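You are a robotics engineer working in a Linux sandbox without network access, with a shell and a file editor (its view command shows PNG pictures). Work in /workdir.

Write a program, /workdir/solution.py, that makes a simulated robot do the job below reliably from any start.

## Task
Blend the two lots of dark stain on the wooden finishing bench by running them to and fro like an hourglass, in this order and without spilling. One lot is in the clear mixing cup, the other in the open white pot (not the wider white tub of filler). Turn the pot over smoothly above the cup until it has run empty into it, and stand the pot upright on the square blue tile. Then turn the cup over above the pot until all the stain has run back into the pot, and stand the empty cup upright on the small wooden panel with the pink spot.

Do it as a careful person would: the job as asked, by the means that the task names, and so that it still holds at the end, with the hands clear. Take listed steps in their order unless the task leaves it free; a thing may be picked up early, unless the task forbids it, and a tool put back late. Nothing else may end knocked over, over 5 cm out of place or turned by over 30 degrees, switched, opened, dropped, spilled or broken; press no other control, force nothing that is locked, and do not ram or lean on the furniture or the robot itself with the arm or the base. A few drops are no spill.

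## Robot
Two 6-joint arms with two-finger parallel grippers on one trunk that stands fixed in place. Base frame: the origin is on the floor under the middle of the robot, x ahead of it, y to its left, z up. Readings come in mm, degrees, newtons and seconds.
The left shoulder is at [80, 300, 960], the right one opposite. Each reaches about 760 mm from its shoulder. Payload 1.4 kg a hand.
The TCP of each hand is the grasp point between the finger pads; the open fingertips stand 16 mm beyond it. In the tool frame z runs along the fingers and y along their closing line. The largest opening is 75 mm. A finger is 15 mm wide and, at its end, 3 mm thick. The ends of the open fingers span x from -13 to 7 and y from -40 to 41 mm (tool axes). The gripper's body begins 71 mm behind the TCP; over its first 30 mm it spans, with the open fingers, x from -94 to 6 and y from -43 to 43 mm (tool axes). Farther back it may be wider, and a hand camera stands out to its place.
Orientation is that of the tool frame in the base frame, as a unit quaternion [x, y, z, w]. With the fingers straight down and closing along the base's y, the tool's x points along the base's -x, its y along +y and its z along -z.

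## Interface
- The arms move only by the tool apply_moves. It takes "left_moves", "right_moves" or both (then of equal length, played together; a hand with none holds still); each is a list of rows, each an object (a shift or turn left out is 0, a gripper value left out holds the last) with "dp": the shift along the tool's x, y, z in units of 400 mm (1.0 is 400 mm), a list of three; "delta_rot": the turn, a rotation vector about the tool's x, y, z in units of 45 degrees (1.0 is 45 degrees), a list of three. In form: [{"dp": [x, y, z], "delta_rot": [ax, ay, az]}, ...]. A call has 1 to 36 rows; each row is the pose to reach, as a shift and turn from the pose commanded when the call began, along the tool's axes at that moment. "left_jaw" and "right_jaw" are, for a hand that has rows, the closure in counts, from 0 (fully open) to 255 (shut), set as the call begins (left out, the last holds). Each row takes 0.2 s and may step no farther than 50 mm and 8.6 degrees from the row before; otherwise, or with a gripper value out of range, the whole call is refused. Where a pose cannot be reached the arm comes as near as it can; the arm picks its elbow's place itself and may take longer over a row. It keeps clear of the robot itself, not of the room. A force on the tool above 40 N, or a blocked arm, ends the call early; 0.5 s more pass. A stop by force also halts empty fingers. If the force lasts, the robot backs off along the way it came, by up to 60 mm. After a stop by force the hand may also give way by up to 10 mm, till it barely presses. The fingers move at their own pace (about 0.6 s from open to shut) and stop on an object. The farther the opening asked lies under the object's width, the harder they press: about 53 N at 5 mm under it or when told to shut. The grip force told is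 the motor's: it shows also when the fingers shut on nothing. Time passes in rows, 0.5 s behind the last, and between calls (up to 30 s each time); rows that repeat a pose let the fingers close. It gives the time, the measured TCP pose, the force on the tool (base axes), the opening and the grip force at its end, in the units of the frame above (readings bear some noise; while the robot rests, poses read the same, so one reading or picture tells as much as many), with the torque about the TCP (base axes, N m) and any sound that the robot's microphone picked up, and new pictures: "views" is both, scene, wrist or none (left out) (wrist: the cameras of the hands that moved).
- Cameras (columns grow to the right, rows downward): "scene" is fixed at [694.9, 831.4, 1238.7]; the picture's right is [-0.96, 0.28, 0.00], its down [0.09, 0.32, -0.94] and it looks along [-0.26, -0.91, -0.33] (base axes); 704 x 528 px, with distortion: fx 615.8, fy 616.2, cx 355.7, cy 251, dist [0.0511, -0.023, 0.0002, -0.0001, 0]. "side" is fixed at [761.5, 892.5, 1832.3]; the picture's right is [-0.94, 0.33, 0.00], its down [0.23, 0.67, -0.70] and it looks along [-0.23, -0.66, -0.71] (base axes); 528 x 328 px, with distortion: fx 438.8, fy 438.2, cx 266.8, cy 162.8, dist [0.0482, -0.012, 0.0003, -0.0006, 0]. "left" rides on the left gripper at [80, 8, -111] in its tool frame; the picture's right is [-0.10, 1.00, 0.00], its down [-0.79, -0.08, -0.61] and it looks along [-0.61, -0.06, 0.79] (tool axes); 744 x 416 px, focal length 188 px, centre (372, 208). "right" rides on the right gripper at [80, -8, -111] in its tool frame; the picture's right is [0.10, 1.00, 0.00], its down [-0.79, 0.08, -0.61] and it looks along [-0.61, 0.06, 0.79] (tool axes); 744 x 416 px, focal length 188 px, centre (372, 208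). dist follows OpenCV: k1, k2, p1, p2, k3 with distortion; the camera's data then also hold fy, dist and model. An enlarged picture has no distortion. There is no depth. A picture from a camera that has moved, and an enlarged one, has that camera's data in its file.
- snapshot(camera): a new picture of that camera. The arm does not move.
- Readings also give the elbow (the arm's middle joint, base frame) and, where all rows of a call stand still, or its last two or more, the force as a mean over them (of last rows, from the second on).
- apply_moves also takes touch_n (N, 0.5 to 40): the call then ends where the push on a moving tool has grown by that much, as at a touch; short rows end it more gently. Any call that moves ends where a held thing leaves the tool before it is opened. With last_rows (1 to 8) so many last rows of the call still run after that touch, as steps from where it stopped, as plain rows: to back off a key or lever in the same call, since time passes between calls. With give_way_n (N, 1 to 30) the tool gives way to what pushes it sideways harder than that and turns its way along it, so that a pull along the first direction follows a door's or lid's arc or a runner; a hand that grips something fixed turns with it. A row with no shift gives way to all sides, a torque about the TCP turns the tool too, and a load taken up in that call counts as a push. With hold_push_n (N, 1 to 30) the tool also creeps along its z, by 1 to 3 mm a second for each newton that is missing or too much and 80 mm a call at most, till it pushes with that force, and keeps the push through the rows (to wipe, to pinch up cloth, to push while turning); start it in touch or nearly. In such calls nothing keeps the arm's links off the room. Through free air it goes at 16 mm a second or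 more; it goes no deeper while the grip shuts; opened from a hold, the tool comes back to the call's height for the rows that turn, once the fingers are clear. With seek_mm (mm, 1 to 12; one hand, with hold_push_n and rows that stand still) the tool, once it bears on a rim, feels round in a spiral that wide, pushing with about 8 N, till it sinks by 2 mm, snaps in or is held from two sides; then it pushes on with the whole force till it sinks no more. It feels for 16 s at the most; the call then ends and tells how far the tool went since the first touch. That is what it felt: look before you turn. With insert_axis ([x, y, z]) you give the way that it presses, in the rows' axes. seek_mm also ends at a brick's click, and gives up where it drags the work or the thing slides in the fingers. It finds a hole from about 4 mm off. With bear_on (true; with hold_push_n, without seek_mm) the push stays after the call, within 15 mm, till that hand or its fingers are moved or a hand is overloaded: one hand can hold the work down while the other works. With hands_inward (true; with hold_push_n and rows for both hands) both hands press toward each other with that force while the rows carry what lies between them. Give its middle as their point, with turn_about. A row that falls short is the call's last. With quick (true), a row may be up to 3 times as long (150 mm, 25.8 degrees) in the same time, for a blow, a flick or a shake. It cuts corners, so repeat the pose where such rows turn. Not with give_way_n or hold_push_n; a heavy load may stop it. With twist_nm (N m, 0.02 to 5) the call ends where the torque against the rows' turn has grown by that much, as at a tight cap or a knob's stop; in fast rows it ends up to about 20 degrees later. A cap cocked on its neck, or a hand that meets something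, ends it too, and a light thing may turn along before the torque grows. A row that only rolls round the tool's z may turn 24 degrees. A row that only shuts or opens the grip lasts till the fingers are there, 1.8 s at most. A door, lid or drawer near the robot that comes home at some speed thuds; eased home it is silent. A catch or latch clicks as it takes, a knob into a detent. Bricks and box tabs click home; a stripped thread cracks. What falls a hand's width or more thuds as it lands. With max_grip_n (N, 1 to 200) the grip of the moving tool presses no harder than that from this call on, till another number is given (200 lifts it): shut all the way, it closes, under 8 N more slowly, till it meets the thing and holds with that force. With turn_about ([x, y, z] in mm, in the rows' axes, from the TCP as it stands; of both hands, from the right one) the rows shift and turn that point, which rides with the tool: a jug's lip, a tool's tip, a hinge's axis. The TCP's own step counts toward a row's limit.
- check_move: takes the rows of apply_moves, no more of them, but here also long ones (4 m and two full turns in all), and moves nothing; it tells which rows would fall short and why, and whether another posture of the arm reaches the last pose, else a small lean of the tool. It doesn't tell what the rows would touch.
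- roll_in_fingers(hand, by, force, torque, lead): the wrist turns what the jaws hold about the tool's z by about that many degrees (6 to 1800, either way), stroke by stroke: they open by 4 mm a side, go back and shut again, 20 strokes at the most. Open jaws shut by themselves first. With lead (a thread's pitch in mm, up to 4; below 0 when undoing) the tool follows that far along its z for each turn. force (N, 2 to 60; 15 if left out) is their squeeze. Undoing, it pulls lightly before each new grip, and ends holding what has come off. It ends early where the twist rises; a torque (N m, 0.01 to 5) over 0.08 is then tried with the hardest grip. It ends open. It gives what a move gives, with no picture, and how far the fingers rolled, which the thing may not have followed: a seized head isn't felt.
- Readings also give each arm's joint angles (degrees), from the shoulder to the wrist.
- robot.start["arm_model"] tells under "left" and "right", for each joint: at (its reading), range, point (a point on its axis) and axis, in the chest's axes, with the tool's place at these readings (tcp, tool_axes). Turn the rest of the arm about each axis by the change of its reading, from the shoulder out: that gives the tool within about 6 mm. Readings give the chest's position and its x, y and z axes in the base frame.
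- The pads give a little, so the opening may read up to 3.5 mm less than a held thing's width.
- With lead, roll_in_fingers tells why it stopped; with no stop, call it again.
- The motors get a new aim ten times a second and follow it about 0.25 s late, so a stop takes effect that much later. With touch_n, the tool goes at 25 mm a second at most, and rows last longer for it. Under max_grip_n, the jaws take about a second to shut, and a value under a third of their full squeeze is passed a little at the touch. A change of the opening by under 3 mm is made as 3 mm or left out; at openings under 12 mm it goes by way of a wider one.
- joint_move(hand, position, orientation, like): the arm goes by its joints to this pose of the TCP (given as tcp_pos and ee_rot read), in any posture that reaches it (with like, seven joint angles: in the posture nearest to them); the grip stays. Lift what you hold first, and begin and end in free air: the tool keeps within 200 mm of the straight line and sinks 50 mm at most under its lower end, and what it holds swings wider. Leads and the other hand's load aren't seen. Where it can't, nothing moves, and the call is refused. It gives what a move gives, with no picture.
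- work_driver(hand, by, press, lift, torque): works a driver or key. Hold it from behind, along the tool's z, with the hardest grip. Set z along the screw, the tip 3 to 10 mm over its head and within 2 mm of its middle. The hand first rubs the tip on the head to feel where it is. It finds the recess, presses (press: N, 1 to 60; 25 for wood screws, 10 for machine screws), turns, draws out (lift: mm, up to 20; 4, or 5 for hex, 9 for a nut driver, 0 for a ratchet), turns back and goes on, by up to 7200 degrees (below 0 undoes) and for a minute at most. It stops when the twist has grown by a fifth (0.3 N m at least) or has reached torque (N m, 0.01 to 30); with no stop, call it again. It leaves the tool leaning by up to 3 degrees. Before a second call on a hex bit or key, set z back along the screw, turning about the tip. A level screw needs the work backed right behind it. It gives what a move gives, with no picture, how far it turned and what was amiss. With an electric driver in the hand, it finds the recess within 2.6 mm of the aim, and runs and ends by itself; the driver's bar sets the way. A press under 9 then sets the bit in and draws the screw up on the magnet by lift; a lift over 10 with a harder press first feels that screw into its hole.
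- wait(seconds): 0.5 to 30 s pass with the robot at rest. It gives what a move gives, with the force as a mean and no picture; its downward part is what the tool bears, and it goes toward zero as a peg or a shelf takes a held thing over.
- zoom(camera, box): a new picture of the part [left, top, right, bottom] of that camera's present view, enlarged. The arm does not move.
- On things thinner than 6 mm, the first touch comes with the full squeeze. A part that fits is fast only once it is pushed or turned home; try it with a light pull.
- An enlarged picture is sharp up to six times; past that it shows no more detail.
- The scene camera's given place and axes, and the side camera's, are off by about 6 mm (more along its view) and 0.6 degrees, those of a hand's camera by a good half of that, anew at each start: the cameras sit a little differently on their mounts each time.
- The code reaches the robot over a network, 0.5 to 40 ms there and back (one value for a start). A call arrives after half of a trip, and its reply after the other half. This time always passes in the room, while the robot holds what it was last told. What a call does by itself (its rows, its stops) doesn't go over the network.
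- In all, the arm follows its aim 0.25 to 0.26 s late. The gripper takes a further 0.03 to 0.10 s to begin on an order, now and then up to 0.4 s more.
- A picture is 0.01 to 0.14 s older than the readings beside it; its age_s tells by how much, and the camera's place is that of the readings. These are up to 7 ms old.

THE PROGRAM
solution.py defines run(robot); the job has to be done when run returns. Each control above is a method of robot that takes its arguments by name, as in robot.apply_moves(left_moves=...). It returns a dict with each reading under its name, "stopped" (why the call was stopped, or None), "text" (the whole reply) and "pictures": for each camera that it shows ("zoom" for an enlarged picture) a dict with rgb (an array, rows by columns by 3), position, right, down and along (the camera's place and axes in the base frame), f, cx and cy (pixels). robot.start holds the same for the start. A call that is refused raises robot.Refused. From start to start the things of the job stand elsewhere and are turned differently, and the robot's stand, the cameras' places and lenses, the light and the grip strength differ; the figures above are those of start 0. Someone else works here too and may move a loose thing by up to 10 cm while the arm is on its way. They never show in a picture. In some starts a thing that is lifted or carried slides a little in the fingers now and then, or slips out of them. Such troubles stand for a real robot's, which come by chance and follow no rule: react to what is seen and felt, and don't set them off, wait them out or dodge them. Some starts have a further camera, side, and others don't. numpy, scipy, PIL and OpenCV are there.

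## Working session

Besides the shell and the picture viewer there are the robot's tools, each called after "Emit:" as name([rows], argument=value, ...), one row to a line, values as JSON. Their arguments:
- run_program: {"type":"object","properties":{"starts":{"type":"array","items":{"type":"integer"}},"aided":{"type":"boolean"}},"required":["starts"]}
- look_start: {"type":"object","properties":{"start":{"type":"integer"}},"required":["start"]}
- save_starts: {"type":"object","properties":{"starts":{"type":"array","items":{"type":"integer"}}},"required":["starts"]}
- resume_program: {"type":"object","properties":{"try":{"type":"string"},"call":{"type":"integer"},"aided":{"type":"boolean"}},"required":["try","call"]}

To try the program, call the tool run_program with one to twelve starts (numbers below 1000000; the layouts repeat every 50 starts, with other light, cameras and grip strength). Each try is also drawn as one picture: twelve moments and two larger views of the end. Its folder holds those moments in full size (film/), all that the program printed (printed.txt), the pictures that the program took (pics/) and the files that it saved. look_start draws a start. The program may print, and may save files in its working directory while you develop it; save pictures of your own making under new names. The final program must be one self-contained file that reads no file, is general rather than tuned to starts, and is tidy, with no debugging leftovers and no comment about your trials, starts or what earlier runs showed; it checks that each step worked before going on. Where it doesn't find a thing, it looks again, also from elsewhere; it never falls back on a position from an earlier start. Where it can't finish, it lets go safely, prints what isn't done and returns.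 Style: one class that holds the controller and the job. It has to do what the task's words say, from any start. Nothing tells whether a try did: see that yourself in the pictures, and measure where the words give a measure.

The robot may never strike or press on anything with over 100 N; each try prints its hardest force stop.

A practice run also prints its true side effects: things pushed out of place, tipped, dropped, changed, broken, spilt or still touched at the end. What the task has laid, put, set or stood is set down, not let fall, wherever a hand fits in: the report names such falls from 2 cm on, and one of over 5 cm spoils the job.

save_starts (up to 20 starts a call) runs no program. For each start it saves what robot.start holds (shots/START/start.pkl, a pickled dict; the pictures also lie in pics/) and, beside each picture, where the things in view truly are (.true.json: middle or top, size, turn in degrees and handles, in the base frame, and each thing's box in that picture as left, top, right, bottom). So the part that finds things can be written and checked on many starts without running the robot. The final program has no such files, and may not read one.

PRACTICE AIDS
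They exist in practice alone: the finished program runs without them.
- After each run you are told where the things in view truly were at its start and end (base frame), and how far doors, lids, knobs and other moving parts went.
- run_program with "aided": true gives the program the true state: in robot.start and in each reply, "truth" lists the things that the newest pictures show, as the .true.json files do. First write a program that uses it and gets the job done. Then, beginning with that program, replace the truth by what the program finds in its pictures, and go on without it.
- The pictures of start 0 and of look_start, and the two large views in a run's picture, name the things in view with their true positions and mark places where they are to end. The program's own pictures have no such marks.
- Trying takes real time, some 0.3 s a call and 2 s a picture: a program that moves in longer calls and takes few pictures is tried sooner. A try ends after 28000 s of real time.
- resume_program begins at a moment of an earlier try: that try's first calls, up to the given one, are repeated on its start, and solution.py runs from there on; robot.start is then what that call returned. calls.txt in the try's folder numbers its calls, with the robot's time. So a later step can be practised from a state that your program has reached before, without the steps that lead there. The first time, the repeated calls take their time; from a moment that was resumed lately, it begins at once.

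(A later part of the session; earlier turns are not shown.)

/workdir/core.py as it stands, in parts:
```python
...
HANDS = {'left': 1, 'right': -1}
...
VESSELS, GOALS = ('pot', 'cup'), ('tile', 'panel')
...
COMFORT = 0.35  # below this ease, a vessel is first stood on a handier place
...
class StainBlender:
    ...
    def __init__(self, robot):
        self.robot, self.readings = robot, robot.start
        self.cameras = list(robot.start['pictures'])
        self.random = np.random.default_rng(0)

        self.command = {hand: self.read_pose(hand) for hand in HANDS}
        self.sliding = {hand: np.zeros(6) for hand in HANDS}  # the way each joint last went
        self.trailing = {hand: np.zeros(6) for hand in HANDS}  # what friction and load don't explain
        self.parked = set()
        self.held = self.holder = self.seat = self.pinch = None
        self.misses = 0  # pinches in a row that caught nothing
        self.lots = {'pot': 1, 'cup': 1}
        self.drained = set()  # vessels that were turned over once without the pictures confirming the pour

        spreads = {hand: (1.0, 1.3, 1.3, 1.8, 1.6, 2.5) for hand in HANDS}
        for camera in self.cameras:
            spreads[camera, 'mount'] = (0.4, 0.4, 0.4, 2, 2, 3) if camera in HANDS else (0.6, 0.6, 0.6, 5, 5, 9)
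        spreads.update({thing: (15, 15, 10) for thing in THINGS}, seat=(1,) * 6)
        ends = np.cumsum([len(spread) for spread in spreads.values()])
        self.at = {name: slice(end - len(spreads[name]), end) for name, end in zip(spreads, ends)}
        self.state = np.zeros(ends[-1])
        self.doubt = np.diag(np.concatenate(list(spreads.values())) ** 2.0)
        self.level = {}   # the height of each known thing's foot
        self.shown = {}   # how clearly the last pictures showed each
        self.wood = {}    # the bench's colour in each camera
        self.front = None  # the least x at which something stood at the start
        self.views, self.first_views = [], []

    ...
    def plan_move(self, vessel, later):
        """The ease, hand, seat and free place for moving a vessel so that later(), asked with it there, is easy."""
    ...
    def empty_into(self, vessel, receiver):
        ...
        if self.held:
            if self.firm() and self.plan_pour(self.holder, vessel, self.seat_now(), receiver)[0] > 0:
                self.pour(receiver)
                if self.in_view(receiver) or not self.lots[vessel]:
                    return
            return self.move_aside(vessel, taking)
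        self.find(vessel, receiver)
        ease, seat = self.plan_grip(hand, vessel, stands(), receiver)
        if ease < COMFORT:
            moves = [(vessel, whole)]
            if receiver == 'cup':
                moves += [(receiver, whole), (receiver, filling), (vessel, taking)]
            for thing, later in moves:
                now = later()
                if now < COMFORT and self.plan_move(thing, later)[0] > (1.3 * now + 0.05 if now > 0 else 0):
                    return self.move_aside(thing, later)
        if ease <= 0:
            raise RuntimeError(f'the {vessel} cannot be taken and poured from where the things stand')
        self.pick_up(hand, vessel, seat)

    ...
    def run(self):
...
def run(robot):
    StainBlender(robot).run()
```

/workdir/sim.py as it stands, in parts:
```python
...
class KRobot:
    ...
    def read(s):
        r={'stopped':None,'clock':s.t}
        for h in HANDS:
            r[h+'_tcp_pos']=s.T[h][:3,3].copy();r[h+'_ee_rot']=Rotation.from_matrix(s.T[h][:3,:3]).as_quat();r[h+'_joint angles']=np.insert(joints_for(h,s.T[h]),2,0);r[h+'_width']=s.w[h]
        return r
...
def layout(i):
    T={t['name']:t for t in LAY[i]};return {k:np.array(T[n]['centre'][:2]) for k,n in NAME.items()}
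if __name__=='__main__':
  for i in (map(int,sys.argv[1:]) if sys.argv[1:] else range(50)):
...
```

```bash
cd /workdir && cat > sim3.py <<'EOF'
# kinematic sim with arm offsets and placing noise; counts pick-ups
from sim import *
from multiprocessing import Pool
class N(K):
    def let_go(s,**k):
        v=s.held;super().let_go(**k);s.state[s.at[v]][:2]+=s.rng.normal(0,3,2)
    def move_aside(s,v,later):
        s.ev.append('['+later.__name__+']');return super().move_aside(v,later)
def one(seed):
    rng=np.random.default_rng(seed);lay=layout(seed%50);r=KRobot()
    b=N(r,{k:p+rng.normal(0,2,2) for k,p in lay.items()});b.rng=rng
    for h in HANDS: b.state[b.at[h]]=rng.normal(0,1,6)*(1.0,1.3,1.3,1.8,1.6,2.5)
    o=io.StringIO()
    with contextlib.redirect_stdout(o): b.run()
    res='' if 'blended' in o.getvalue() else 'FAIL '+o.getvalue().replace('\n',' ')[:90]
    return '%d n%d %ds %s %s'%(seed,sum(e[:2] in('L:','R:') for e in b.ev),r.t,res,' '.join(b.ev))
if __name__=='__main__':
    with Pool(4) as p:
        for l in p.imap(one,eval(sys.argv[1])): print(l,flush=True)
EOF
nproc; OMP_NUM_THREADS=1 timeout 560 python3 sim3.py "[28+50*k for k in range(12)]" > s3a.txt 2>&1; cut -c1-330 s3a.txt
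```

```text
2
28 n4 202s  [whole] L:cup+1/26(0.8) >646,40(1.0) [filling] L:cup-1/26(0.7) >586,-180(0.5) R:pot+1/32(1.0) pour110(0.7) >tile(0.6) R:cup-1/26(1.0) pour114(0.8) >panel(0.3)
78 n4 195s  [whole] L:cup+1/26(0.8) >647,40(1.0) R:pot+1/26(1.0) pour110(0.5) >tile(1.0) R:cup-1/26(1.0) pour110(0.7) [<lambda>] >587,0(1.0) L:cup+1/38(1.0) >panel(1.0)
128 n4 197s  [whole] L:cup+1/26(0.9) >629,40(1.0) R:pot+1/26(0.9) pour114(0.7) >tile(1.0) R:cup-1/26(1.0) pour110(0.7) [<lambda>] >589,0(1.0) L:cup+1/44(1.0) >panel(1.0)
178 n3 170s  [whole] L:cup-1/26(0.8) >588,-180(0.5) R:pot+1/32(0.9) pour110(0.6) >tile(0.6) R:cup-1/26(1.0) pour114(0.8) >panel(0.4)
228 n4 196s  [whole] L:cup+1/26(0.8) >630,60(1.0) R:pot+1/26(1.0) pour114(0.7) >tile(1.0) R:cup-1/26(1.0) pour110(0.7) [<lambda>] >590,0(1.0) L:cup+1/38(1.0) >panel(1.0)
278 n3 167s  [whole] L:cup+1/26(0.8) >650,40(1.0) R:pot+1/20(1.0) pour118(0.9) >tile(1.0) R:cup-1/26(1.0) pour114(0.7) >panel(0.3)
328 n4 196s  [whole] L:cup+1/26(0.8) >650,40(1.0) R:pot+1/26(1.0) pour110(0.6) >tile(1.0) R:cup-1/26(1.0) pour114(0.7) [<lambda>] >590,0(1.0) L:cup+1/38(1.0) >panel(1.0)
378 n3 166s  [whole] L:cup+1/26(0.8) >650,40(1.0) R:pot+1/26(1.0) pour114(0.6) >tile(1.0) R:cup-1/26(1.0) pour110(0.7) >panel(0.4)
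428 n4 196s  [whole] L:cup+1/26(0.9) >649,40(1.0) R:pot+1/20(1.0) pour114(0.8) >tile(1.0) R:cup-1/26(1.0) pour110(0.7) [<lambda>] >589,0(1.0) L:cup+1/38(1.0) >panel(1.0)
478 n5 233s  [whole] L:cup+1/26(0.9) >651,40(1.0) [filling] L:cup-1/26(0.3) >591,-180(0.4) R:pot+1/26(1.0) pour114(0.8) >tile(0.6) R:cup-1/26(1.0) pour114(0.7) [<lambda>] >591,0(1.0) L:cup+1/44(1.0) >panel(1.0)
528 n4 193s  [whole] L:cup+1/26(0.9) >649,40(1.0) R:pot-1/26(1.0) pour114(0.6) >tile(1.0) R:cup-1/26(1.0) pour118(0.9) [<lambda>] >589,0(1.0) L:cup+1/44(1.0) >panel(1.0)
578 n4 202s  [whole] L:cup+1/26(0.9) >652,40(1.0) [filling] L:cup-1/26(0.4) >592,-180(0.4) R:pot+1/26(1.0) pour118(0.8) >tile(0.5) R:cup-1/26(1.0) pour114(0.7) >panel(0.4)
```

```bash
cd /workdir && python3 - <<'EOF'
s=open('core.py').read()
def rep(a,b):
    global s
    assert s.count(a)==1,a
    s=s.replace(a,b)
rep("""        self.drained = set()""","""        self.comfort = dict.fromkeys(VESSELS, COMFORT)  # halved by each move, so that the moves come to an end
        self.drained = set()""")
rep("""        if ease < COMFORT:
""","""        if ease < self.comfort[vessel]:
""")
rep("""                if now < COMFORT and self.plan_move(thing, later)[0] > (1.3 * now + 0.05 if now > 0 else 0):
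                    return self.move_aside(thing, later)
""","""                worth = 1.3 * now + 0.05 if now > 0 else 0
                if now < self.comfort[vessel] and self.plan_move(thing, later)[0] > worth:
                    self.move_aside(thing, later)
                    self.comfort[vessel] /= 2
                    return
""")
open('core.py','w').write(s)
EOF
awk 'length>120' core.py | wc -l; sed -i 's/Pool(4)/Pool(2)/' sim3.py; cp core.py core_v6.py
OMP_NUM_THREADS=1 python3 sim3.py "[28,478,578]+list(range(1000,1100))" > s3b.txt 2>&1; echo done
```

```text
0
done
```

```bash
cd /workdir && wc -l s3b.txt; awk '{print $2}' s3b.txt | sort | uniq -c | tr '\n' ' '; echo; grep -c FAIL s3b.txt; head -3 s3b.txt | cut -c1-200; grep -E "FAIL| n[5-9] | n1[0-9] |Trace" s3b.txt | cut -c1-260 | head -8
```

```text
103 s3b.txt
      2 n2      41 n3      56 n4       4 n5 
0
28 n3 167s  [whole] L:cup+1/26(0.8) >646,40(1.0) R:pot+1/20(1.0) pour114(0.7) >tile(1.0) R:cup-1/26(1.0) pour114(0.8) >panel(0.3)
478 n4 195s  [whole] L:cup+1/26(0.9) >651,40(1.0) R:pot+1/26(1.0) pour110(0.5) >tile(1.0) R:cup-1/26(1.0) pour114(0.8) [<lambda>] >591,0(1.0) L:cup+1/44(1.0) >panel(1.0)
578 n3 165s  [whole] L:cup+1/26(0.9) >652,40(1.0) R:pot+1/26(1.0) pour110(0.5) >tile(1.0) R:cup-1/26(1.0) pour110(0.6) >panel(0.4)
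1002 n5 229s  [whole] L:pot-1/26(0.7) >601,20(1.0) [filling] L:cup-1/15(0.7) >681,-100(0.2) R:pot-1/26(1.0) pour110(0.7) >tile(1.0) R:cup-1/32(0.6) pour122(0.9) [<lambda>] >601,80(0.9) L:cup-1/44(1.0) >panel(1.0)
1052 n5 232s  [whole] L:pot-1/26(0.7) >599,20(1.0) [filling] L:cup-1/15(0.7) >679,-60(0.4) R:pot-1/26(0.9) pour110(0.7) >tile(1.0) R:cup-1/26(0.4) pour126(1.0) [<lambda>] >599,80(1.0) L:cup-1/44(1.0) >panel(1.0)
1066 n5 230s  [whole] L:cup+1/38(1.0) >608,160(1.0) R:pot-1/15(1.0) pour114(0.3) >tile(1.0) [whole] L:cup+1/38(1.0) >608,0(1.0) R:cup-1/26(1.0) pour118(0.9) [<lambda>] >608,0(1.0) L:cup+1/38(1.0) >panel(1.0)
1079 n5 231s  [whole] L:cup+1/15(0.4) >612,140(0.7) [whole] L:cup-1/26(0.9) >612,-100(0.8) R:pot+1/26(0.8) pour110(0.5) >tile(1.0) R:cup+1/26(1.0) pour118(0.9) [<lambda>] >612,0(1.0) L:cup+1/38(1.0) >panel(1.0)
```

```bash
cd /workdir && python3 - <<'EOF'
s=open('core.py').read()
a="""                worth = 1.3 * now + 0.05 if now > 0 else 0
                if now < self.comfort[vessel] and self.plan_move(thing, later)[0] > worth:
"""
b="""                if now < COMFORT and self.plan_move(thing, later)[0] > (1.3 * now + 0.05 if now > 0 else 0):
"""
assert s.count(a)==1
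open('core.py','w').write(s.replace(a,b))
EOF
cp core.py core_v6.py; diff core_v5.py core.py; OMP_NUM_THREADS=1 python3 sim3.py "[28,478,578]+list(range(1000,1100))" > s3c.txt 2>&1
for f in s3b.txt s3c.txt; do echo $f; awk '{print $2}' $f | sort | uniq -c | tr '\n' ' '; echo fails $(grep -c FAIL $f); grep -oE "/[0-9]+\([0-9.]+\) pour" $f | cut -d'(' -f1 | sort | uniq -c | tr '\n' ' '; echo; done; grep -E "^1066| n[6-9] " s3c.txt | cut -c1-260
```

```text
353a354
>         self.comfort = dict.fromkeys(VESSELS, COMFORT)  # halved by each move, so that the moves come to an end
993c994
<         if ease < COMFORT:
---
>         if ease < self.comfort[vessel]:
1000c1001,1003
<                     return self.move_aside(thing, later)
---
>                     self.move_aside(thing, later)
>                     self.comfort[vessel] /= 2
>                     return
s3b.txt
      2 n2      41 n3      56 n4       4 n5 fails 0
      2 /15      26 /20     103 /26      58 /32      17 /38 
s3c.txt
      2 n2      41 n3      56 n4       4 n5 fails 0
      2 /15      26 /20     103 /26      58 /32      17 /38 
1066 n5 230s  [whole] L:cup+1/38(1.0) >608,160(1.0) R:pot-1/15(1.0) pour114(0.3) >tile(1.0) [whole] L:cup+1/38(1.0) >608,0(1.0) R:cup-1/26(1.0) pour118(0.9) [<lambda>] >608,0(1.0) L:cup+1/38(1.0) >panel(1.0)
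```

```bash
cd /workdir && OMP_NUM_THREADS=1 python3 - <<'EOF' | cut -c1-250
import sim3,core
class Fixed(dict):
    def __setitem__(s,k,v): pass
class Old(sim3.N):
    def __init__(s,*a):
        super().__init__(*a);s.comfort=Fixed(s.comfort)
sim3.N=Old
print(sim3.one(1066))
EOF
cp core.py solution.py; cmp solution.py core_v6.py && echo installed
```

```text
1066 n5 230s  [whole] L:cup+1/38(1.0) >608,160(1.0) R:pot-1/15(1.0) pour114(0.3) >tile(1.0) [whole] L:cup+1/38(1.0) >608,0(1.0) R:cup-1/26(1.0) pour118(0.9) [<lambda>] >608,0(1.0) L:cup+1/38(1.0) >panel(1.0)
installed
```

Emit:
run_program(starts=[528,548,549,516,502,529,515,525,536,519,544,507])

```text
start 528: the program ran to its end; ended at 281 s after 277 calls; force stops 0; side effects: none; picture: runs/036_start528/film.png
truly, at the start (base frame, mm): stain pot middle [589.0, -61.0, 900.0], turned 160.0 degrees; mixing cup middle [743.0, 144.0, 895.0], turned 2.0 degrees; wall tile middle [715.0, -208.0, 853.0], turned 44.0 degrees; filled panel middle [582.0, 186.0, 859.0], turned -99.0 degrees; spray can middle [610.0, -380.0, 933.0], turned 90.0 degrees; filler tub middle [641.0, 400.0, 900.0], turned -90.0 degrees; spray can button middle [610.0, -380.0, 1027.0], slid to -0.0 (shut 0.0, open 4.0); sanding drawer middle [694.0, -190.0, 663.0], slid to 0.0 (shut 0.0, open 360.0); mixer speed dial middle [710.0, 555.0, 905.0], turned to 0.0 degrees (shut 0.0, open 160.0); painted slat middle [801.0, 360.0, 860.0], turned -90.0 degrees
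truly, at the end (base frame, mm): stain pot middle [719.0, -204.0, 907.0], turned 143.0 degrees; mixing cup middle [585.0, 186.0, 913.0], turned 18.0 degrees; wall tile middle [715.0, -208.0, 853.0], turned 44.0 degrees; filled panel middle [582.0, 186.0, 859.0], turned -99.0 degrees; spray can button middle [610.0, -380.0, 1027.0], slid to -0.0 (shut 0.0, open 4.0); spray can middle [610.0, -380.0, 933.0], turned 90.0 degrees; filler tub middle [641.0, 400.0, 900.0], turned -90.0 degrees; hood fan switch middle [575.0, -530.0, 1378.0], turned to -0.0 degrees (shut 0.0, open 50.0)
truly, parts that move: spray can button slides from 0 (shut) to 4 (open) mm: -0 at the start, -0 to -0 on the way, -0 at the end; sanding drawer slides from 0 (shut) to 360 (open) mm: 0 at the start, 0 to 0 on the way, 0 at the end; mixer speed dial turns from 0 (shut) to 160 (open) degrees: 0 at the start, 0 to 0 on the way, 0 at the end; hood fan switch turns from 0 (shut) to 50 (open) degrees: -0 at the start, -0 to -0 on the way, -0 at the end
The stain is blended; the pot stands on the tile and the cup on the panel.

start 548: the program ran to its end; ended at 284 s after 286 calls; force stops 0; side effects: none; picture: runs/036_start548/film.png
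truly, at the start (base frame, mm): stain pot middle [621.0, -87.0, 900.0], turned -94.0 degrees; mixing cup middle [718.0, 103.0, 895.0], turned -2.0 degrees; wall tile middle [660.0, -227.0, 853.0], turned -130.0 degrees; filled panel middle [650.0, 267.0, 859.0], turned -90.0 degrees; spray can middle [610.0, -380.0, 933.0], turned 90.0 degrees; filler tub middle [610.0, 427.0, 900.0], turned -90.0 degrees; spray can button middle [610.0, -380.0, 1027.0], slid to -0.0 (shut 0.0, open 4.0); painted slat middle [770.0, 387.0, 860.0], turned -90.0 degrees; sanding drawer middle [694.0, -190.0, 663.0], slid to 0.0 (shut 0.0, open 360.0); mixer speed dial middle [710.0, 555.0, 905.0], turned to 0.0 degrees (shut 0.0, open 160.0)
truly, at the end (base frame, mm): stain pot middle [664.0, -228.0, 907.0], turned -134.0 degrees; mixing cup middle [656.0, 266.0, 913.0], turned -17.0 degrees; wall tile middle [660.0, -227.0, 853.0], turned -130.0 degrees; filled panel middle [650.0, 267.0, 859.0], turned -90.0 degrees; spray can button middle [610.0, -380.0, 1027.0], slid to -0.0 (shut 0.0, open 4.0); spray can middle [610.0, -380.0, 933.0], turned 90.0 degrees; filler tub middle [610.0, 427.0, 900.0], turned -90.0 degrees; hood fan switch middle [575.0, -530.0, 1378.0], turned to -0.0 degrees (shut 0.0, open 50.0)
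truly, parts that move: spray can button slides from 0 (shut) to 4 (open) mm: -0 at the start, -0 to -0 on the way, -0 at the end; sanding drawer slides from 0 (shut) to 360 (open) mm: 0 at the start, 0 to 0 on the way, 0 at the end; mixer speed dial turns from 0 (shut) to 160 (open) degrees: 0 at the start, 0 to 0 on the way, 0 at the end; hood fan switch turns from 0 (shut) to 50 (open) degrees: -0 at the start, -0 to -0 on the way, -0 at the end
The stain is blended; the pot stands on the tile and the cup on the panel.

start 549: the program ran to its end; ended at 238 s after 234 calls; force stops 0; side effects: none; picture: runs/036_start549/film.png
truly, at the start (base frame, mm): stain pot middle [605.0, -110.0, 900.0], turned -20.0 degrees; mixing cup middle [618.0, 58.0, 895.0], turned -55.0 degrees; wall tile middle [600.0, -236.0, 853.0], turned -180.0 degrees; filled panel middle [600.0, 234.0, 859.0], turned -90.0 degrees; spray can middle [560.0, -330.0, 933.0], turned 90.0 degrees; filler tub middle [560.0, 394.0, 900.0], turned -90.0 degrees; spray can button middle [560.0, -330.0, 1027.0], slid to -0.0 (shut 0.0, open 4.0); painted slat middle [720.0, 354.0, 860.0], turned -90.0 degrees; sanding drawer middle [644.0, -140.0, 663.0], slid to 0.0 (shut 0.0, open 360.0); mixer speed dial middle [660.0, 605.0, 905.0], turned to 0.0 degrees (shut 0.0, open 160.0); painted slat middle [810.0, 354.0, 860.0], turned -90.0 degrees; wax tin middle [780.0, 134.0, 864.0], turned -90.0 degrees; primer dish middle [800.0, -166.0, 873.0], turned -180.0 degrees; paint brush middle [840.0, -290.0, 858.0], turned 0.0 degrees
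truly, at the end (base frame, mm): stain pot middle [604.0, -237.0, 907.0], turned -16.0 degrees; mixing cup middle [603.0, 233.0, 913.0], turned -28.0 degrees; wall tile middle [600.0, -236.0, 853.0], turned 180.0 degrees; filled panel middle [600.0, 234.0, 859.0], turned -90.0 degrees; spray can button middle [560.0, -330.0, 1027.0], slid to -0.0 (shut 0.0, open 4.0); spray can middle [560.0, -330.0, 933.0], turned 90.0 degrees; filler tub middle [560.0, 394.0, 900.0], turned -90.0 degrees; hood fan switch middle [525.0, -480.0, 1378.0], turned to -0.0 degrees (shut 0.0, open 50.0); painted slat middle [720.0, 354.0, 860.0], turned -90.0 degrees
truly, parts that move: spray can button slides from 0 (shut) to 4 (open) mm: -0 at the start, -0 to -0 on the way, -0 at the end; sanding drawer slides from 0 (shut) to 360 (open) mm: 0 at the start, 0 to 0 on the way, 0 at the end; mixer speed dial turns from 0 (shut) to 160 (open) degrees: 0 at the start, 0 to 0 on the way, 0 at the end; hood fan switch turns from 0 (shut) to 50 (open) degrees: -0 at the start, -0 to -0 on the way, -0 at the end
The stain is blended; the pot stands on the tile and the cup on the panel.

start 516: the program ran to its end; ended at 291 s after 283 calls; force stops 0; side effects: none; picture: runs/036_start516/film.png
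truly, at the start (base frame, mm): stain pot middle [613.0, 45.0, 900.0], turned -145.0 degrees; mixing cup middle [684.0, 170.0, 895.0], turned 173.0 degrees; wall tile middle [682.0, -120.0, 853.0], turned -141.0 degrees; filled panel middle [624.0, 308.0, 859.0], turned -12.0 degrees; spray can middle [610.0, -330.0, 933.0], turned 90.0 degrees; spray can button middle [610.0, -330.0, 1027.0], slid to -0.0 (shut 0.0, open 4.0); filler tub middle [610.0, 483.0, 900.0], turned -90.0 degrees; painted slat middle [770.0, 443.0, 860.0], turned -90.0 degrees; sanding drawer middle [694.0, -140.0, 663.0], slid to 0.0 (shut 0.0, open 360.0); wax tin middle [830.0, 223.0, 864.0], turned -90.0 degrees; mixer speed dial middle [710.0, 605.0, 905.0], turned to 0.0 degrees (shut 0.0, open 160.0)
truly, at the end (base frame, mm): stain pot middle [683.0, -117.0, 907.0], turned 179.0 degrees; mixing cup middle [625.0, 309.0, 913.0], turned -166.0 degrees; wall tile middle [682.0, -120.0, 853.0], turned -141.0 degrees; filled panel middle [624.0, 308.0, 859.0], turned -12.0 degrees; spray can button middle [610.0, -330.0, 1027.0], slid to -0.0 (shut 0.0, open 4.0); spray can middle [610.0, -330.0, 933.0], turned 90.0 degrees; hood fan switch middle [575.0, -480.0, 1378.0], turned to -0.0 degrees (shut 0.0, open 50.0); filler tub middle [610.0, 483.0, 900.0], turned -90.0 degrees
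truly, parts that move: spray can button slides from 0 (shut) to 4 (open) mm: -0 at the start, -0 to -0 on the way, -0 at the end; sanding drawer slides from 0 (shut) to 360 (open) mm: 0 at the start, 0 to 0 on the way, 0 at the end; mixer speed dial turns from 0 (shut) to 160 (open) degrees: 0 at the start, 0 to 0 on the way, 0 at the end; hood fan switch turns from 0 (shut) to 50 (open) degrees: -0 at the start, -0 to -0 on the way, -0 at the end
The stain is blended; the pot stands on the tile and the cup on the panel.

start 502: the program ran to its end; ended at 348 s after 345 calls; force stops 0; side effects: none; picture: runs/036_start502/film.png
truly, at the start (base frame, mm): stain pot middle [714.0, 69.0, 900.0], turned 85.0 degrees; mixing cup middle [599.0, 169.0, 895.0], turned -99.0 degrees; wall tile middle [565.0, -100.0, 853.0], turned -9.0 degrees; filled panel middle [650.0, 325.0, 859.0], turned -90.0 degrees; spray can middle [610.0, -330.0, 933.0], turned 90.0 degrees; spray can button middle [610.0, -330.0, 1027.0], slid to -0.0 (shut 0.0, open 4.0); filler tub middle [610.0, 485.0, 900.0], turned -90.0 degrees; painted slat middle [770.0, 445.0, 860.0], turned -90.0 degrees; sanding drawer middle [694.0, -140.0, 663.0], slid to 0.0 (shut 0.0, open 360.0); mixer speed dial middle [710.0, 605.0, 905.0], turned to 0.0 degrees (shut 0.0, open 160.0); wax tin middle [830.0, 225.0, 864.0], turned -90.0 degrees
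truly, at the end (base frame, mm): stain pot middle [568.0, -98.0, 907.0], turned 80.0 degrees; mixing cup middle [656.0, 324.0, 913.0], turned -108.0 degrees; wall tile middle [565.0, -100.0, 853.0], turned -9.0 degrees; filled panel middle [650.0, 325.0, 859.0], turned -90.0 degrees; spray can button middle [610.0, -330.0, 1027.0], slid to -0.0 (shut 0.0, open 4.0); spray can middle [610.0, -330.0, 933.0], turned 90.0 degrees; hood fan switch middle [575.0, -480.0, 1378.0], turned to -0.0 degrees (shut 0.0, open 50.0); filler tub middle [610.0, 485.0, 900.0], turned -90.0 degrees
truly, parts that move: spray can button slides from 0 (shut) to 4 (open) mm: -0 at the start, -0 to -0 on the way, -0 at the end; sanding drawer slides from 0 (shut) to 360 (open) mm: 0 at the start, 0 to 0 on the way, 0 at the end; mixer speed dial turns from 0 (shut) to 160 (open) degrees: 0 at the start, 0 to 0 on the way, 0 at the end; hood fan switch turns from 0 (shut) to 50 (open) degrees: -0 at the start, -0 to -0 on the way, -0 at the end
The stain is blended; the pot stands on the tile and the cup on the panel.

start 529: the program ran to its end; ended at 395 s after 399 calls; force stops 0; side effects: none; picture: runs/036_start529/film.png
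truly, at the start (base frame, mm): stain pot middle [612.0, 14.0, 900.0], turned 164.0 degrees; mixing cup middle [747.0, 20.0, 895.0], turned -154.0 degrees; wall tile middle [581.0, -220.0, 853.0], turned 93.0 degrees; filled panel middle [671.0, 264.0, 859.0], turned 0.0 degrees; spray can middle [610.0, -330.0, 933.0], turned 90.0 degrees; spray can button middle [610.0, -330.0, 1027.0], slid to -0.0 (shut 0.0, open 4.0); filler tub middle [647.0, 450.0, 900.0], turned -90.0 degrees; sanding drawer middle [694.0, -140.0, 663.0], slid to 0.0 (shut 0.0, open 360.0); painted slat middle [807.0, 410.0, 860.0], turned -90.0 degrees; mixer speed dial middle [710.0, 605.0, 905.0], turned to 0.0 degrees (shut 0.0, open 160.0)
truly, at the end (base frame, mm): stain pot middle [584.0, -219.0, 907.0], turned 99.0 degrees; mixing cup middle [673.0, 265.0, 913.0], turned -108.0 degrees; wall tile middle [581.0, -220.0, 853.0], turned 93.0 degrees; filled panel middle [671.0, 264.0, 859.0], turned -1.0 degrees; spray can button middle [610.0, -330.0, 1027.0], slid to -0.0 (shut 0.0, open 4.0); spray can middle [610.0, -330.0, 933.0], turned 90.0 degrees; hood fan switch middle [575.0, -480.0, 1378.0], turned to -0.0 degrees (shut 0.0, open 50.0); filler tub middle [647.0, 450.0, 900.0], turned -90.0 degrees
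truly, parts that move: spray can button slides from 0 (shut) to 4 (open) mm: -0 at the start, -0 to -0 on the way, -0 at the end; sanding drawer slides from 0 (shut) to 360 (open) mm: 0 at the start, 0 to 0 on the way, 0 at the end; mixer speed dial turns from 0 (shut) to 160 (open) degrees: 0 at the start, 0 to 0 on the way, 0 at the end; hood fan switch turns from 0 (shut) to 50 (open) degrees: -0 at the start, -0 to -0 on the way, -0 at the end
The stain is blended; the pot stands on the tile and the cup on the panel.

start 515: the program ran to its end; ended at 284 s after 279 calls; force stops 0; side effects: none; picture: runs/036_start515/film.png
truly, at the start (base frame, mm): stain pot middle [592.0, 7.0, 900.0], turned 37.0 degrees; mixing cup middle [531.0, 155.0, 895.0], turned 102.0 degrees; wall tile middle [632.0, -162.0, 853.0], turned 147.0 degrees; filled panel middle [564.0, 312.0, 859.0], turned 175.0 degrees; spray can middle [560.0, -280.0, 933.0], turned 90.0 degrees; spray can button middle [560.0, -280.0, 1027.0], slid to -0.0 (shut 0.0, open 4.0); filler tub middle [560.0, 464.0, 900.0], turned -90.0 degrees; painted slat middle [720.0, 424.0, 860.0], turned -90.0 degrees; sanding drawer middle [644.0, -90.0, 663.0], slid to 0.0 (shut 0.0, open 360.0); wax tin middle [780.0, 204.0, 864.0], turned -90.0 degrees; painted slat middle [810.0, 424.0, 860.0], turned -90.0 degrees; mixer speed dial middle [660.0, 655.0, 905.0], turned to 0.0 degrees (shut 0.0, open 160.0)
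truly, at the end (base frame, mm): stain pot middle [633.0, -160.0, 907.0], turned 39.0 degrees; mixing cup middle [566.0, 313.0, 913.0], turned 100.0 degrees; wall tile middle [632.0, -162.0, 853.0], turned 147.0 degrees; filled panel middle [564.0, 312.0, 859.0], turned 175.0 degrees; spray can button middle [560.0, -280.0, 1027.0], slid to -0.0 (shut 0.0, open 4.0); spray can middle [560.0, -280.0, 933.0], turned 90.0 degrees; hood fan switch middle [525.0, -430.0, 1378.0], turned to -0.0 degrees (shut 0.0, open 50.0); filler tub middle [560.0, 464.0, 900.0], turned -90.0 degrees; painted slat middle [720.0, 424.0, 860.0], turned -90.0 degrees
truly, parts that move: spray can button slides from 0 (shut) to 4 (open) mm: -0 at the start, -0 to -0 on the way, -0 at the end; sanding drawer slides from 0 (shut) to 360 (open) mm: 0 at the start, 0 to 0 on the way, 0 at the end; mixer speed dial turns from 0 (shut) to 160 (open) degrees: 0 at the start, 0 to 0 on the way, 0 at the end; hood fan switch turns from 0 (shut) to 50 (open) degrees: -0 at the start, -0 to -0 on the way, -0 at the end
The stain is blended; the pot stands on the tile and the cup on the panel.

start 525: the program ran to its end; ended at 279 s after 278 calls; force stops 0; side effects: none; picture: runs/036_start525/film.png
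truly, at the start (base frame, mm): stain pot middle [565.0, 35.0, 900.0], turned -178.0 degrees; mixing cup middle [698.0, 92.0, 895.0], turned -93.0 degrees; wall tile middle [668.0, -102.0, 853.0], turned 80.0 degrees; filled panel middle [563.0, 260.0, 859.0], turned -14.0 degrees; spray can middle [560.0, -330.0, 933.0], turned 90.0 degrees; spray can button middle [560.0, -330.0, 1027.0], slid to -0.0 (shut 0.0, open 4.0); filler tub middle [593.0, 450.0, 900.0], turned -90.0 degrees; sanding drawer middle [644.0, -140.0, 663.0], slid to 0.0 (shut 0.0, open 360.0); painted slat middle [753.0, 410.0, 860.0], turned -90.0 degrees; mixer speed dial middle [660.0, 605.0, 905.0], turned to 0.0 degrees (shut 0.0, open 160.0); wax tin middle [813.0, 190.0, 864.0], turned -90.0 degrees; paint brush middle [840.0, -290.0, 858.0], turned 0.0 degrees
truly, at the end (base frame, mm): stain pot middle [671.0, -103.0, 907.0], turned 165.0 degrees; mixing cup middle [567.0, 260.0, 913.0], turned -62.0 degrees; wall tile middle [668.0, -102.0, 853.0], turned 80.0 degrees; filled panel middle [563.0, 260.0, 859.0], turned -14.0 degrees; spray can button middle [560.0, -330.0, 1027.0], slid to -0.0 (shut 0.0, open 4.0); spray can middle [560.0, -330.0, 933.0], turned 90.0 degrees; hood fan switch middle [525.0, -480.0, 1378.0], turned to -0.0 degrees (shut 0.0, open 50.0); filler tub middle [593.0, 450.0, 900.0], turned -90.0 degrees
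truly, parts that move: spray can button slides from 0 (shut) to 4 (open) mm: -0 at the start, -0 to -0 on the way, -0 at the end; sanding drawer slides from 0 (shut) to 360 (open) mm: 0 at the start, 0 to 0 on the way, 0 at the end; mixer speed dial turns from 0 (shut) to 160 (open) degrees: 0 at the start, 0 to 0 on the way, 0 at the end; hood fan switch turns from 0 (shut) to 50 (open) degrees: -0 at the start, -0 to -0 on the way, -0 at the end
The stain is blended; the pot stands on the tile and the cup on the panel.

start 536: the program ran to its end; ended at 282 s after 285 calls; force stops 0; side effects: none; picture: runs/036_start536/film.png
truly, at the start (base frame, mm): stain pot middle [685.0, 35.0, 900.0], turned 85.0 degrees; mixing cup middle [646.0, 173.0, 895.0], turned 169.0 degrees; wall tile middle [578.0, -158.0, 853.0], turned 40.0 degrees; filled panel middle [585.0, 320.0, 859.0], turned -174.0 degrees; spray can middle [610.0, -280.0, 933.0], turned 90.0 degrees; spray can button middle [610.0, -280.0, 1027.0], slid to -0.0 (shut 0.0, open 4.0); filler tub middle [575.0, 500.0, 900.0], turned -90.0 degrees; painted slat middle [735.0, 460.0, 860.0], turned -90.0 degrees; wax tin middle [795.0, 240.0, 864.0], turned -90.0 degrees; sanding drawer middle [694.0, -90.0, 663.0], slid to 0.0 (shut 0.0, open 360.0)
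truly, at the end (base frame, mm): stain pot middle [581.0, -156.0, 907.0], turned 60.0 degrees; mixing cup middle [591.0, 320.0, 913.0], turned -142.0 degrees; wall tile middle [578.0, -158.0, 853.0], turned 40.0 degrees; filled panel middle [585.0, 320.0, 859.0], turned -174.0 degrees; spray can button middle [610.0, -280.0, 1027.0], slid to -0.0 (shut 0.0, open 4.0); spray can middle [610.0, -280.0, 933.0], turned 90.0 degrees; hood fan switch middle [575.0, -430.0, 1378.0], turned to -0.0 degrees (shut 0.0, open 50.0); filler tub middle [575.0, 500.0, 900.0], turned -90.0 degrees
truly, parts that move: spray can button slides from 0 (shut) to 4 (open) mm: -0 at the start, -0 to -0 on the way, -0 at the end; sanding drawer slides from 0 (shut) to 360 (open) mm: 0 at the start, 0 to 0 on the way, 0 at the end; hood fan switch turns from 0 (shut) to 50 (open) degrees: -0 at the start, -0 to -0 on the way, -0 at the end; mixer speed dial turns from 0 (shut) to 160 (open) degrees: 0 at the start, 0 to 0 on the way, 0 at the end
The stain is blended; the pot stands on the tile and the cup on the panel.

start 519: the program ran to its end; ended at 282 s after 281 calls; force stops 0; side effects: none; picture: runs/036_start519/film.png
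truly, at the start (base frame, mm): stain pot middle [570.0, 14.0, 900.0], turned -16.0 degrees; mixing cup middle [702.0, 86.0, 895.0], turned -70.0 degrees; wall tile middle [600.0, -221.0, 853.0], turned -61.0 degrees; filled panel middle [628.0, 278.0, 859.0], turned 162.0 degrees; spray can middle [610.0, -380.0, 933.0], turned 90.0 degrees; filler tub middle [610.0, 435.0, 900.0], turned -90.0 degrees; spray can button middle [610.0, -380.0, 1027.0], slid to -0.0 (shut 0.0, open 4.0); painted slat middle [770.0, 395.0, 860.0], turned -90.0 degrees; sanding drawer middle [694.0, -190.0, 663.0], slid to 0.0 (shut 0.0, open 360.0); mixer speed dial middle [710.0, 555.0, 905.0], turned to 0.0 degrees (shut 0.0, open 160.0)
truly, at the end (base frame, mm): stain pot middle [606.0, -221.0, 907.0], turned -2.0 degrees; mixing cup middle [632.0, 279.0, 913.0], turned -16.0 degrees; wall tile middle [600.0, -221.0, 853.0], turned -61.0 degrees; filled panel middle [628.0, 278.0, 859.0], turned 162.0 degrees; spray can button middle [610.0, -380.0, 1027.0], slid to -0.0 (shut 0.0, open 4.0); spray can middle [610.0, -380.0, 933.0], turned 90.0 degrees; filler tub middle [610.0, 435.0, 900.0], turned -90.0 degrees; hood fan switch middle [575.0, -530.0, 1378.0], turned to -0.0 degrees (shut 0.0, open 50.0)
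truly, parts that move: spray can button slides from 0 (shut) to 4 (open) mm: -0 at the start, -0 to -0 on the way, -0 at the end; sanding drawer slides from 0 (shut) to 360 (open) mm: 0 at the start, 0 to 0 on the way, 0 at the end; mixer speed dial turns from 0 (shut) to 160 (open) degrees: 0 at the start, 0 to 0 on the way, 0 at the end; hood fan switch turns from 0 (shut) to 50 (open) degrees: -0 at the start, -0 to -0 on the way, -0 at the end
The stain is blended; the pot stands on the tile and the cup on the panel.

start 544: the program ran to its end; ended at 295 s after 291 calls; force stops 0; side effects: none; picture: runs/036_start544/film.png
truly, at the start (base frame, mm): stain pot middle [526.0, -27.0, 900.0], turned -97.0 degrees; mixing cup middle [635.0, 125.0, 895.0], turned -85.0 degrees; wall tile middle [541.0, -169.0, 853.0], turned -122.0 degrees; filled panel middle [566.0, 290.0, 859.0], turned -90.0 degrees; spray can middle [560.0, -330.0, 933.0], turned 90.0 degrees; filler tub middle [526.0, 450.0, 900.0], turned -90.0 degrees; spray can button middle [560.0, -330.0, 1027.0], slid to -0.0 (shut 0.0, open 4.0); painted slat middle [686.0, 410.0, 860.0], turned -90.0 degrees; wax tin middle [746.0, 190.0, 864.0], turned -90.0 degrees; sanding drawer middle [644.0, -140.0, 663.0], slid to 0.0 (shut 0.0, open 360.0); painted slat middle [776.0, 410.0, 860.0], turned -90.0 degrees; primer dish middle [766.0, -110.0, 873.0], turned -180.0 degrees; oil dish middle [766.0, 50.0, 873.0], turned -180.0 degrees; paint brush middle [840.0, -290.0, 858.0], turned 0.0 degrees
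truly, at the end (base frame, mm): stain pot middle [545.0, -167.0, 907.0], turned -95.0 degrees; mixing cup middle [564.0, 287.0, 913.0], turned -32.0 degrees; wall tile middle [541.0, -169.0, 853.0], turned -122.0 degrees; filled panel middle [566.0, 290.0, 859.0], turned -90.0 degrees; spray can button middle [560.0, -330.0, 1027.0], slid to -0.0 (shut 0.0, open 4.0); spray can middle [560.0, -330.0, 933.0], turned 90.0 degrees; filler tub middle [526.0, 450.0, 900.0], turned -90.0 degrees; hood fan switch middle [525.0, -480.0, 1378.0], turned to -0.0 degrees (shut 0.0, open 50.0); painted slat middle [686.0, 410.0, 860.0], turned -90.0 degrees
truly, parts that move: spray can button slides from 0 (shut) to 4 (open) mm: -0 at the start, -0 to -0 on the way, -0 at the end; sanding drawer slides from 0 (shut) to 360 (open) mm: 0 at the start, 0 to 0 on the way, 0 at the end; hood fan switch turns from 0 (shut) to 50 (open) degrees: -0 at the start, -0 to -0 on the way, -0 at the end; mixer speed dial turns from 0 (shut) to 160 (open) degrees: 0 at the start, 0 to 0 on the way, 0 at the end
The stain is blended; the pot stands on the tile and the cup on the panel.

start 507: the program ran to its end; ended at 275 s after 274 calls; force stops 0; side effects: none; picture: runs/036_start507/film.png
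truly, at the start (base frame, mm): stain pot middle [521.0, -29.0, 900.0], turned -170.0 degrees; mixing cup middle [615.0, 108.0, 895.0], turned 177.0 degrees; wall tile middle [518.0, -213.0, 853.0], turned 10.0 degrees; filled panel middle [520.0, 284.0, 859.0], turned 82.0 degrees; spray can middle [560.0, -330.0, 933.0], turned 90.0 degrees; filler tub middle [515.0, 450.0, 900.0], turned -90.0 degrees; spray can button middle [560.0, -330.0, 1027.0], slid to -0.0 (shut 0.0, open 4.0); painted slat middle [675.0, 410.0, 860.0], turned -90.0 degrees; wax tin middle [735.0, 190.0, 864.0], turned -90.0 degrees; sanding drawer middle [644.0, -140.0, 663.0], slid to 0.0 (shut 0.0, open 360.0); painted slat middle [765.0, 410.0, 860.0], turned -90.0 degrees; primer dish middle [755.0, -110.0, 873.0], turned -180.0 degrees; oil dish middle [755.0, 50.0, 873.0], turned -180.0 degrees; paint brush middle [840.0, -290.0, 858.0], turned 0.0 degrees
truly, at the end (base frame, mm): stain pot middle [521.0, -214.0, 907.0], turned 151.0 degrees; mixing cup middle [526.0, 285.0, 913.0], turned -147.0 degrees; wall tile middle [518.0, -213.0, 853.0], turned 10.0 degrees; filled panel middle [520.0, 284.0, 859.0], turned 82.0 degrees; spray can button middle [560.0, -330.0, 1027.0], slid to -0.0 (shut 0.0, open 4.0); spray can middle [560.0, -330.0, 933.0], turned 90.0 degrees; filler tub middle [515.0, 450.0, 900.0], turned -90.0 degrees; hood fan switch middle [525.0, -480.0, 1378.0], turned to -0.0 degrees (shut 0.0, open 50.0); painted slat middle [675.0, 410.0, 860.0], turned -90.0 degrees; wax tin middle [735.0, 190.0, 864.0], turned -90.0 degrees
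truly, parts that move: spray can button slides from 0 (shut) to 4 (open) mm: -0 at the start, -0 to -0 on the way, -0 at the end; sanding drawer slides from 0 (shut) to 360 (open) mm: 0 at the start, 0 to 0 on the way, 0 at the end; hood fan switch turns from 0 (shut) to 50 (open) degrees: -0 at the start, -0 to -0 on the way, -0 at the end; mixer speed dial turns from 0 (shut) to 160 (open) degrees: 0 at the start, 0 to 0 on the way, 0 at the end
The stain is blended; the pot stands on the tile and the cup on the panel.
```

```bash
cd /workdir && cmp solution.py core_v6.py && echo same && ls -d runs/036_* && python3 scan.py v/end.png runs/036_*; for d in runs/036_*; do [ -f $d/calls.txt ] && echo -n "$d pours: " && awk '$NF=="wait"&&p=="wait"{n++}{p=$NF}END{print n}' $d/calls.txt; done
```

```text
same
runs/036_start502
runs/036_start507
runs/036_start515
runs/036_start516
runs/036_start519
runs/036_start525
runs/036_start528
runs/036_start529
runs/036_start536
runs/036_start544
runs/036_start548
runs/036_start549

runs/036_start502 pours: 2
runs/036_start507 pours: 2
runs/036_start515 pours: 2
runs/036_start516 pours: 2
runs/036_start519 pours: 2
runs/036_start525 pours: 2
runs/036_start528 pours: 2
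runs/036_start529 pours: 2
runs/036_start536 pours: 2
runs/036_start544 pours: 2
runs/036_start548 pours: 2
runs/036_start549 pours: 2
```

```bash
cd /workdir && for d in runs/036_*; do [ -f $d/printed.txt ] && echo "== $d" && cat $d/printed.txt | tail -8; done; wc -l solution.py; cat chk.py; cat scan.py
```

```text
== runs/036_start502
The stain is blended; the pot stands on the tile and the cup on the panel.
== runs/036_start507
The stain is blended; the pot stands on the tile and the cup on the panel.
== runs/036_start515
The stain is blended; the pot stands on the tile and the cup on the panel.
== runs/036_start516
The stain is blended; the pot stands on the tile and the cup on the panel.
== runs/036_start519
The stain is blended; the pot stands on the tile and the cup on the panel.
== runs/036_start525
The stain is blended; the pot stands on the tile and the cup on the panel.
== runs/036_start528
The stain is blended; the pot stands on the tile and the cup on the panel.
== runs/036_start529
The stain is blended; the pot stands on the tile and the cup on the panel.
== runs/036_start536
The stain is blended; the pot stands on the tile and the cup on the panel.
== runs/036_start544
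The stain is blended; the pot stands on the tile and the cup on the panel.
== runs/036_start548
The stain is blended; the pot stands on the tile and the cup on the panel.
== runs/036_start549
The stain is blended; the pot stands on the tile and the cup on the panel.
1109 solution.py
"""Contact sheet of a try: start, top of each pour, after each pour, end (scene camera), end (side or wrist)."""
import sys, glob, json, os, re
import numpy as np, cv2
def proj(meta, p):
    d = np.array(p) - meta['position']
    x, y, z = d @ np.array([meta['right'], meta['down'], meta['along']]).T
    return meta['f'] * x / z + meta['cx'], meta['f'] * y / z + meta['cy']
def crop(path, p, half, size=210):
    meta = json.load(open(path[:-4] + '.json')); im = cv2.imread(path)
    u, v = proj(meta, p)
    M = np.array([[size / 2 / half, 0, size / 2 - u * size / 2 / half], [0, size / 2 / half, size / 2 - v * size / 2 / half]])
    return cv2.warpAffine(im, M, (size, size), flags=cv2.INTER_CUBIC)
rows = []
for d in sys.argv[2:]:
    calls = [l.split() for l in open(d + '/calls.txt')]
    kinds = [c[-1] for c in calls]
    scenes = sorted(glob.glob(d + '/pics/*_scene.png'))[1:]
    looks = [k for k in range(len(kinds) - 1) if kinds[k] == 'wait' and kinds[k + 1] == 'snapshot']
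    peaks = [n for n, k in enumerate(looks) if kinds[k - 1] == 'wait']
    assert len(looks) == len(scenes), (d, len(looks), len(scenes))
    pick = [0] + [m for n in peaks[:2] for m in (n, n + 1)] + [len(scenes) - 1]
    tiles = [crop(scenes[n], (580, 0, 930), 115) for n in pick]
    while len(tiles) < 6: tiles.append(0 * tiles[0])
    sides = sorted(glob.glob(d + '/pics/*_side.png'))
    tiles.append(crop(sides[-1], (580, 20, 900), 75) if sides else 0 * tiles[0])
    row = np.hstack(tiles)
    cv2.putText(row, d.split('start')[1] + ' pours %d' % len(peaks), (4, 16), 0, 0.55, (0, 255, 255), 2)
    rows.append(row)
cv2.imwrite(sys.argv[1], np.vstack(rows))
"""Patch area (mm^2) per try from first and last fixed-camera pictures; and end-state crops."""
import sys,glob,json,cv2,numpy as np
sys.path.insert(0,'/workdir')
from core import *
def truth(n):
    T={}
    for f in glob.glob('shots/%d/pics/*.true.json'%(n%50)):
        for t in json.load(open(f))['things']: T[t['name']]=np.array(t['centre'])
    return T
def view_of(f):
    v=json.load(open(f[:-4]+'.json'));v['pose']=frame(np.stack([v['right'],v['down'],v['along']],1),v['position']);return v
def area(d):
    T=truth(int(d.split('start')[1]));out=[]
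    for cam in ('scene','side'):
        fs=sorted(glob.glob(d+'/pics/*_%s.png'%cam))[1:]
        if not fs: continue
        a,b=(colours(cv2.imread(f)[...,::-1]) for f in (fs[0],fs[-1]));v=view_of(fs[0])
        free=np.full(a.shape[:2],1e4,np.float32)
        for n in ('stain pot','mixing cup','wall tile','filled panel'):
            cover(free,v,carried(inv(v['pose']),body('pot')*(1.45,1.45,1.3)+(*T[n][:2],BENCH-5)))
        pts=block(range(480,800,5),range(-300,400,5),(BENCH,));w=pixels(v,carried(inv(v['pose']),pts));ch=sample(b-a,w)
        out.append(int(25*((ch[:,0]>.2)&(ch[:,1]<-.2)&(sample(free,w)>5e3)).sum()))
    return out
def crop(f,p,mm,size=125):
    v=view_of(f);q=carried(inv(v['pose']),np.array([p]));u=pixels(v,q)[0];k=size/2/(mm*v['f']/q[0,2])
    return cv2.warpAffine(cv2.imread(f),np.array([[k,0,size/2-u[0]*k],[0,k,size/2-u[1]*k]]),(size,size),flags=cv2.INTER_CUBIC)
if __name__=='__main__':
    ds=sys.argv[2:]
    print(' '.join('%s:%s'%(d.split('start')[1],max(a)) for d in ds if max(a:=area(d))>200))
    cols=[]
    for d in ds[-12:]:
        T=truth(int(d.split('start')[1]))
        fs=[sorted(glob.glob(d+'/pics/*_%s.png'%c))[-1] for c in ('scene','side')]
        c=np.vstack([crop(f,T[n]+(0,0,52),85) for n in ('wall tile','filled panel') for f in fs])
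        cv2.putText(c,d.split('start')[1],(2,13),0,.5,(0,255,255),2);cols.append(c)
    cv2.imwrite(sys.argv[1],np.hstack(cols))
```

```bash
cd /workdir && python3 chk.py v/chk_a.png runs/036_start{528,548,549,516,502,529} && python3 chk.py v/chk_b.png runs/036_start{515,525,536,519,544,507} && ls -la v/chk_a.png v/chk_b.png v/end.png
```

```text
-rw-r--r-- 1 agent agent 2972413 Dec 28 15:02 v/chk_a.png
-rw-r--r-- 1 agent agent 2890664 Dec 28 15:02 v/chk_b.png
-rw-r--r-- 1 agent agent 1137885 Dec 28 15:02 v/end.png
```

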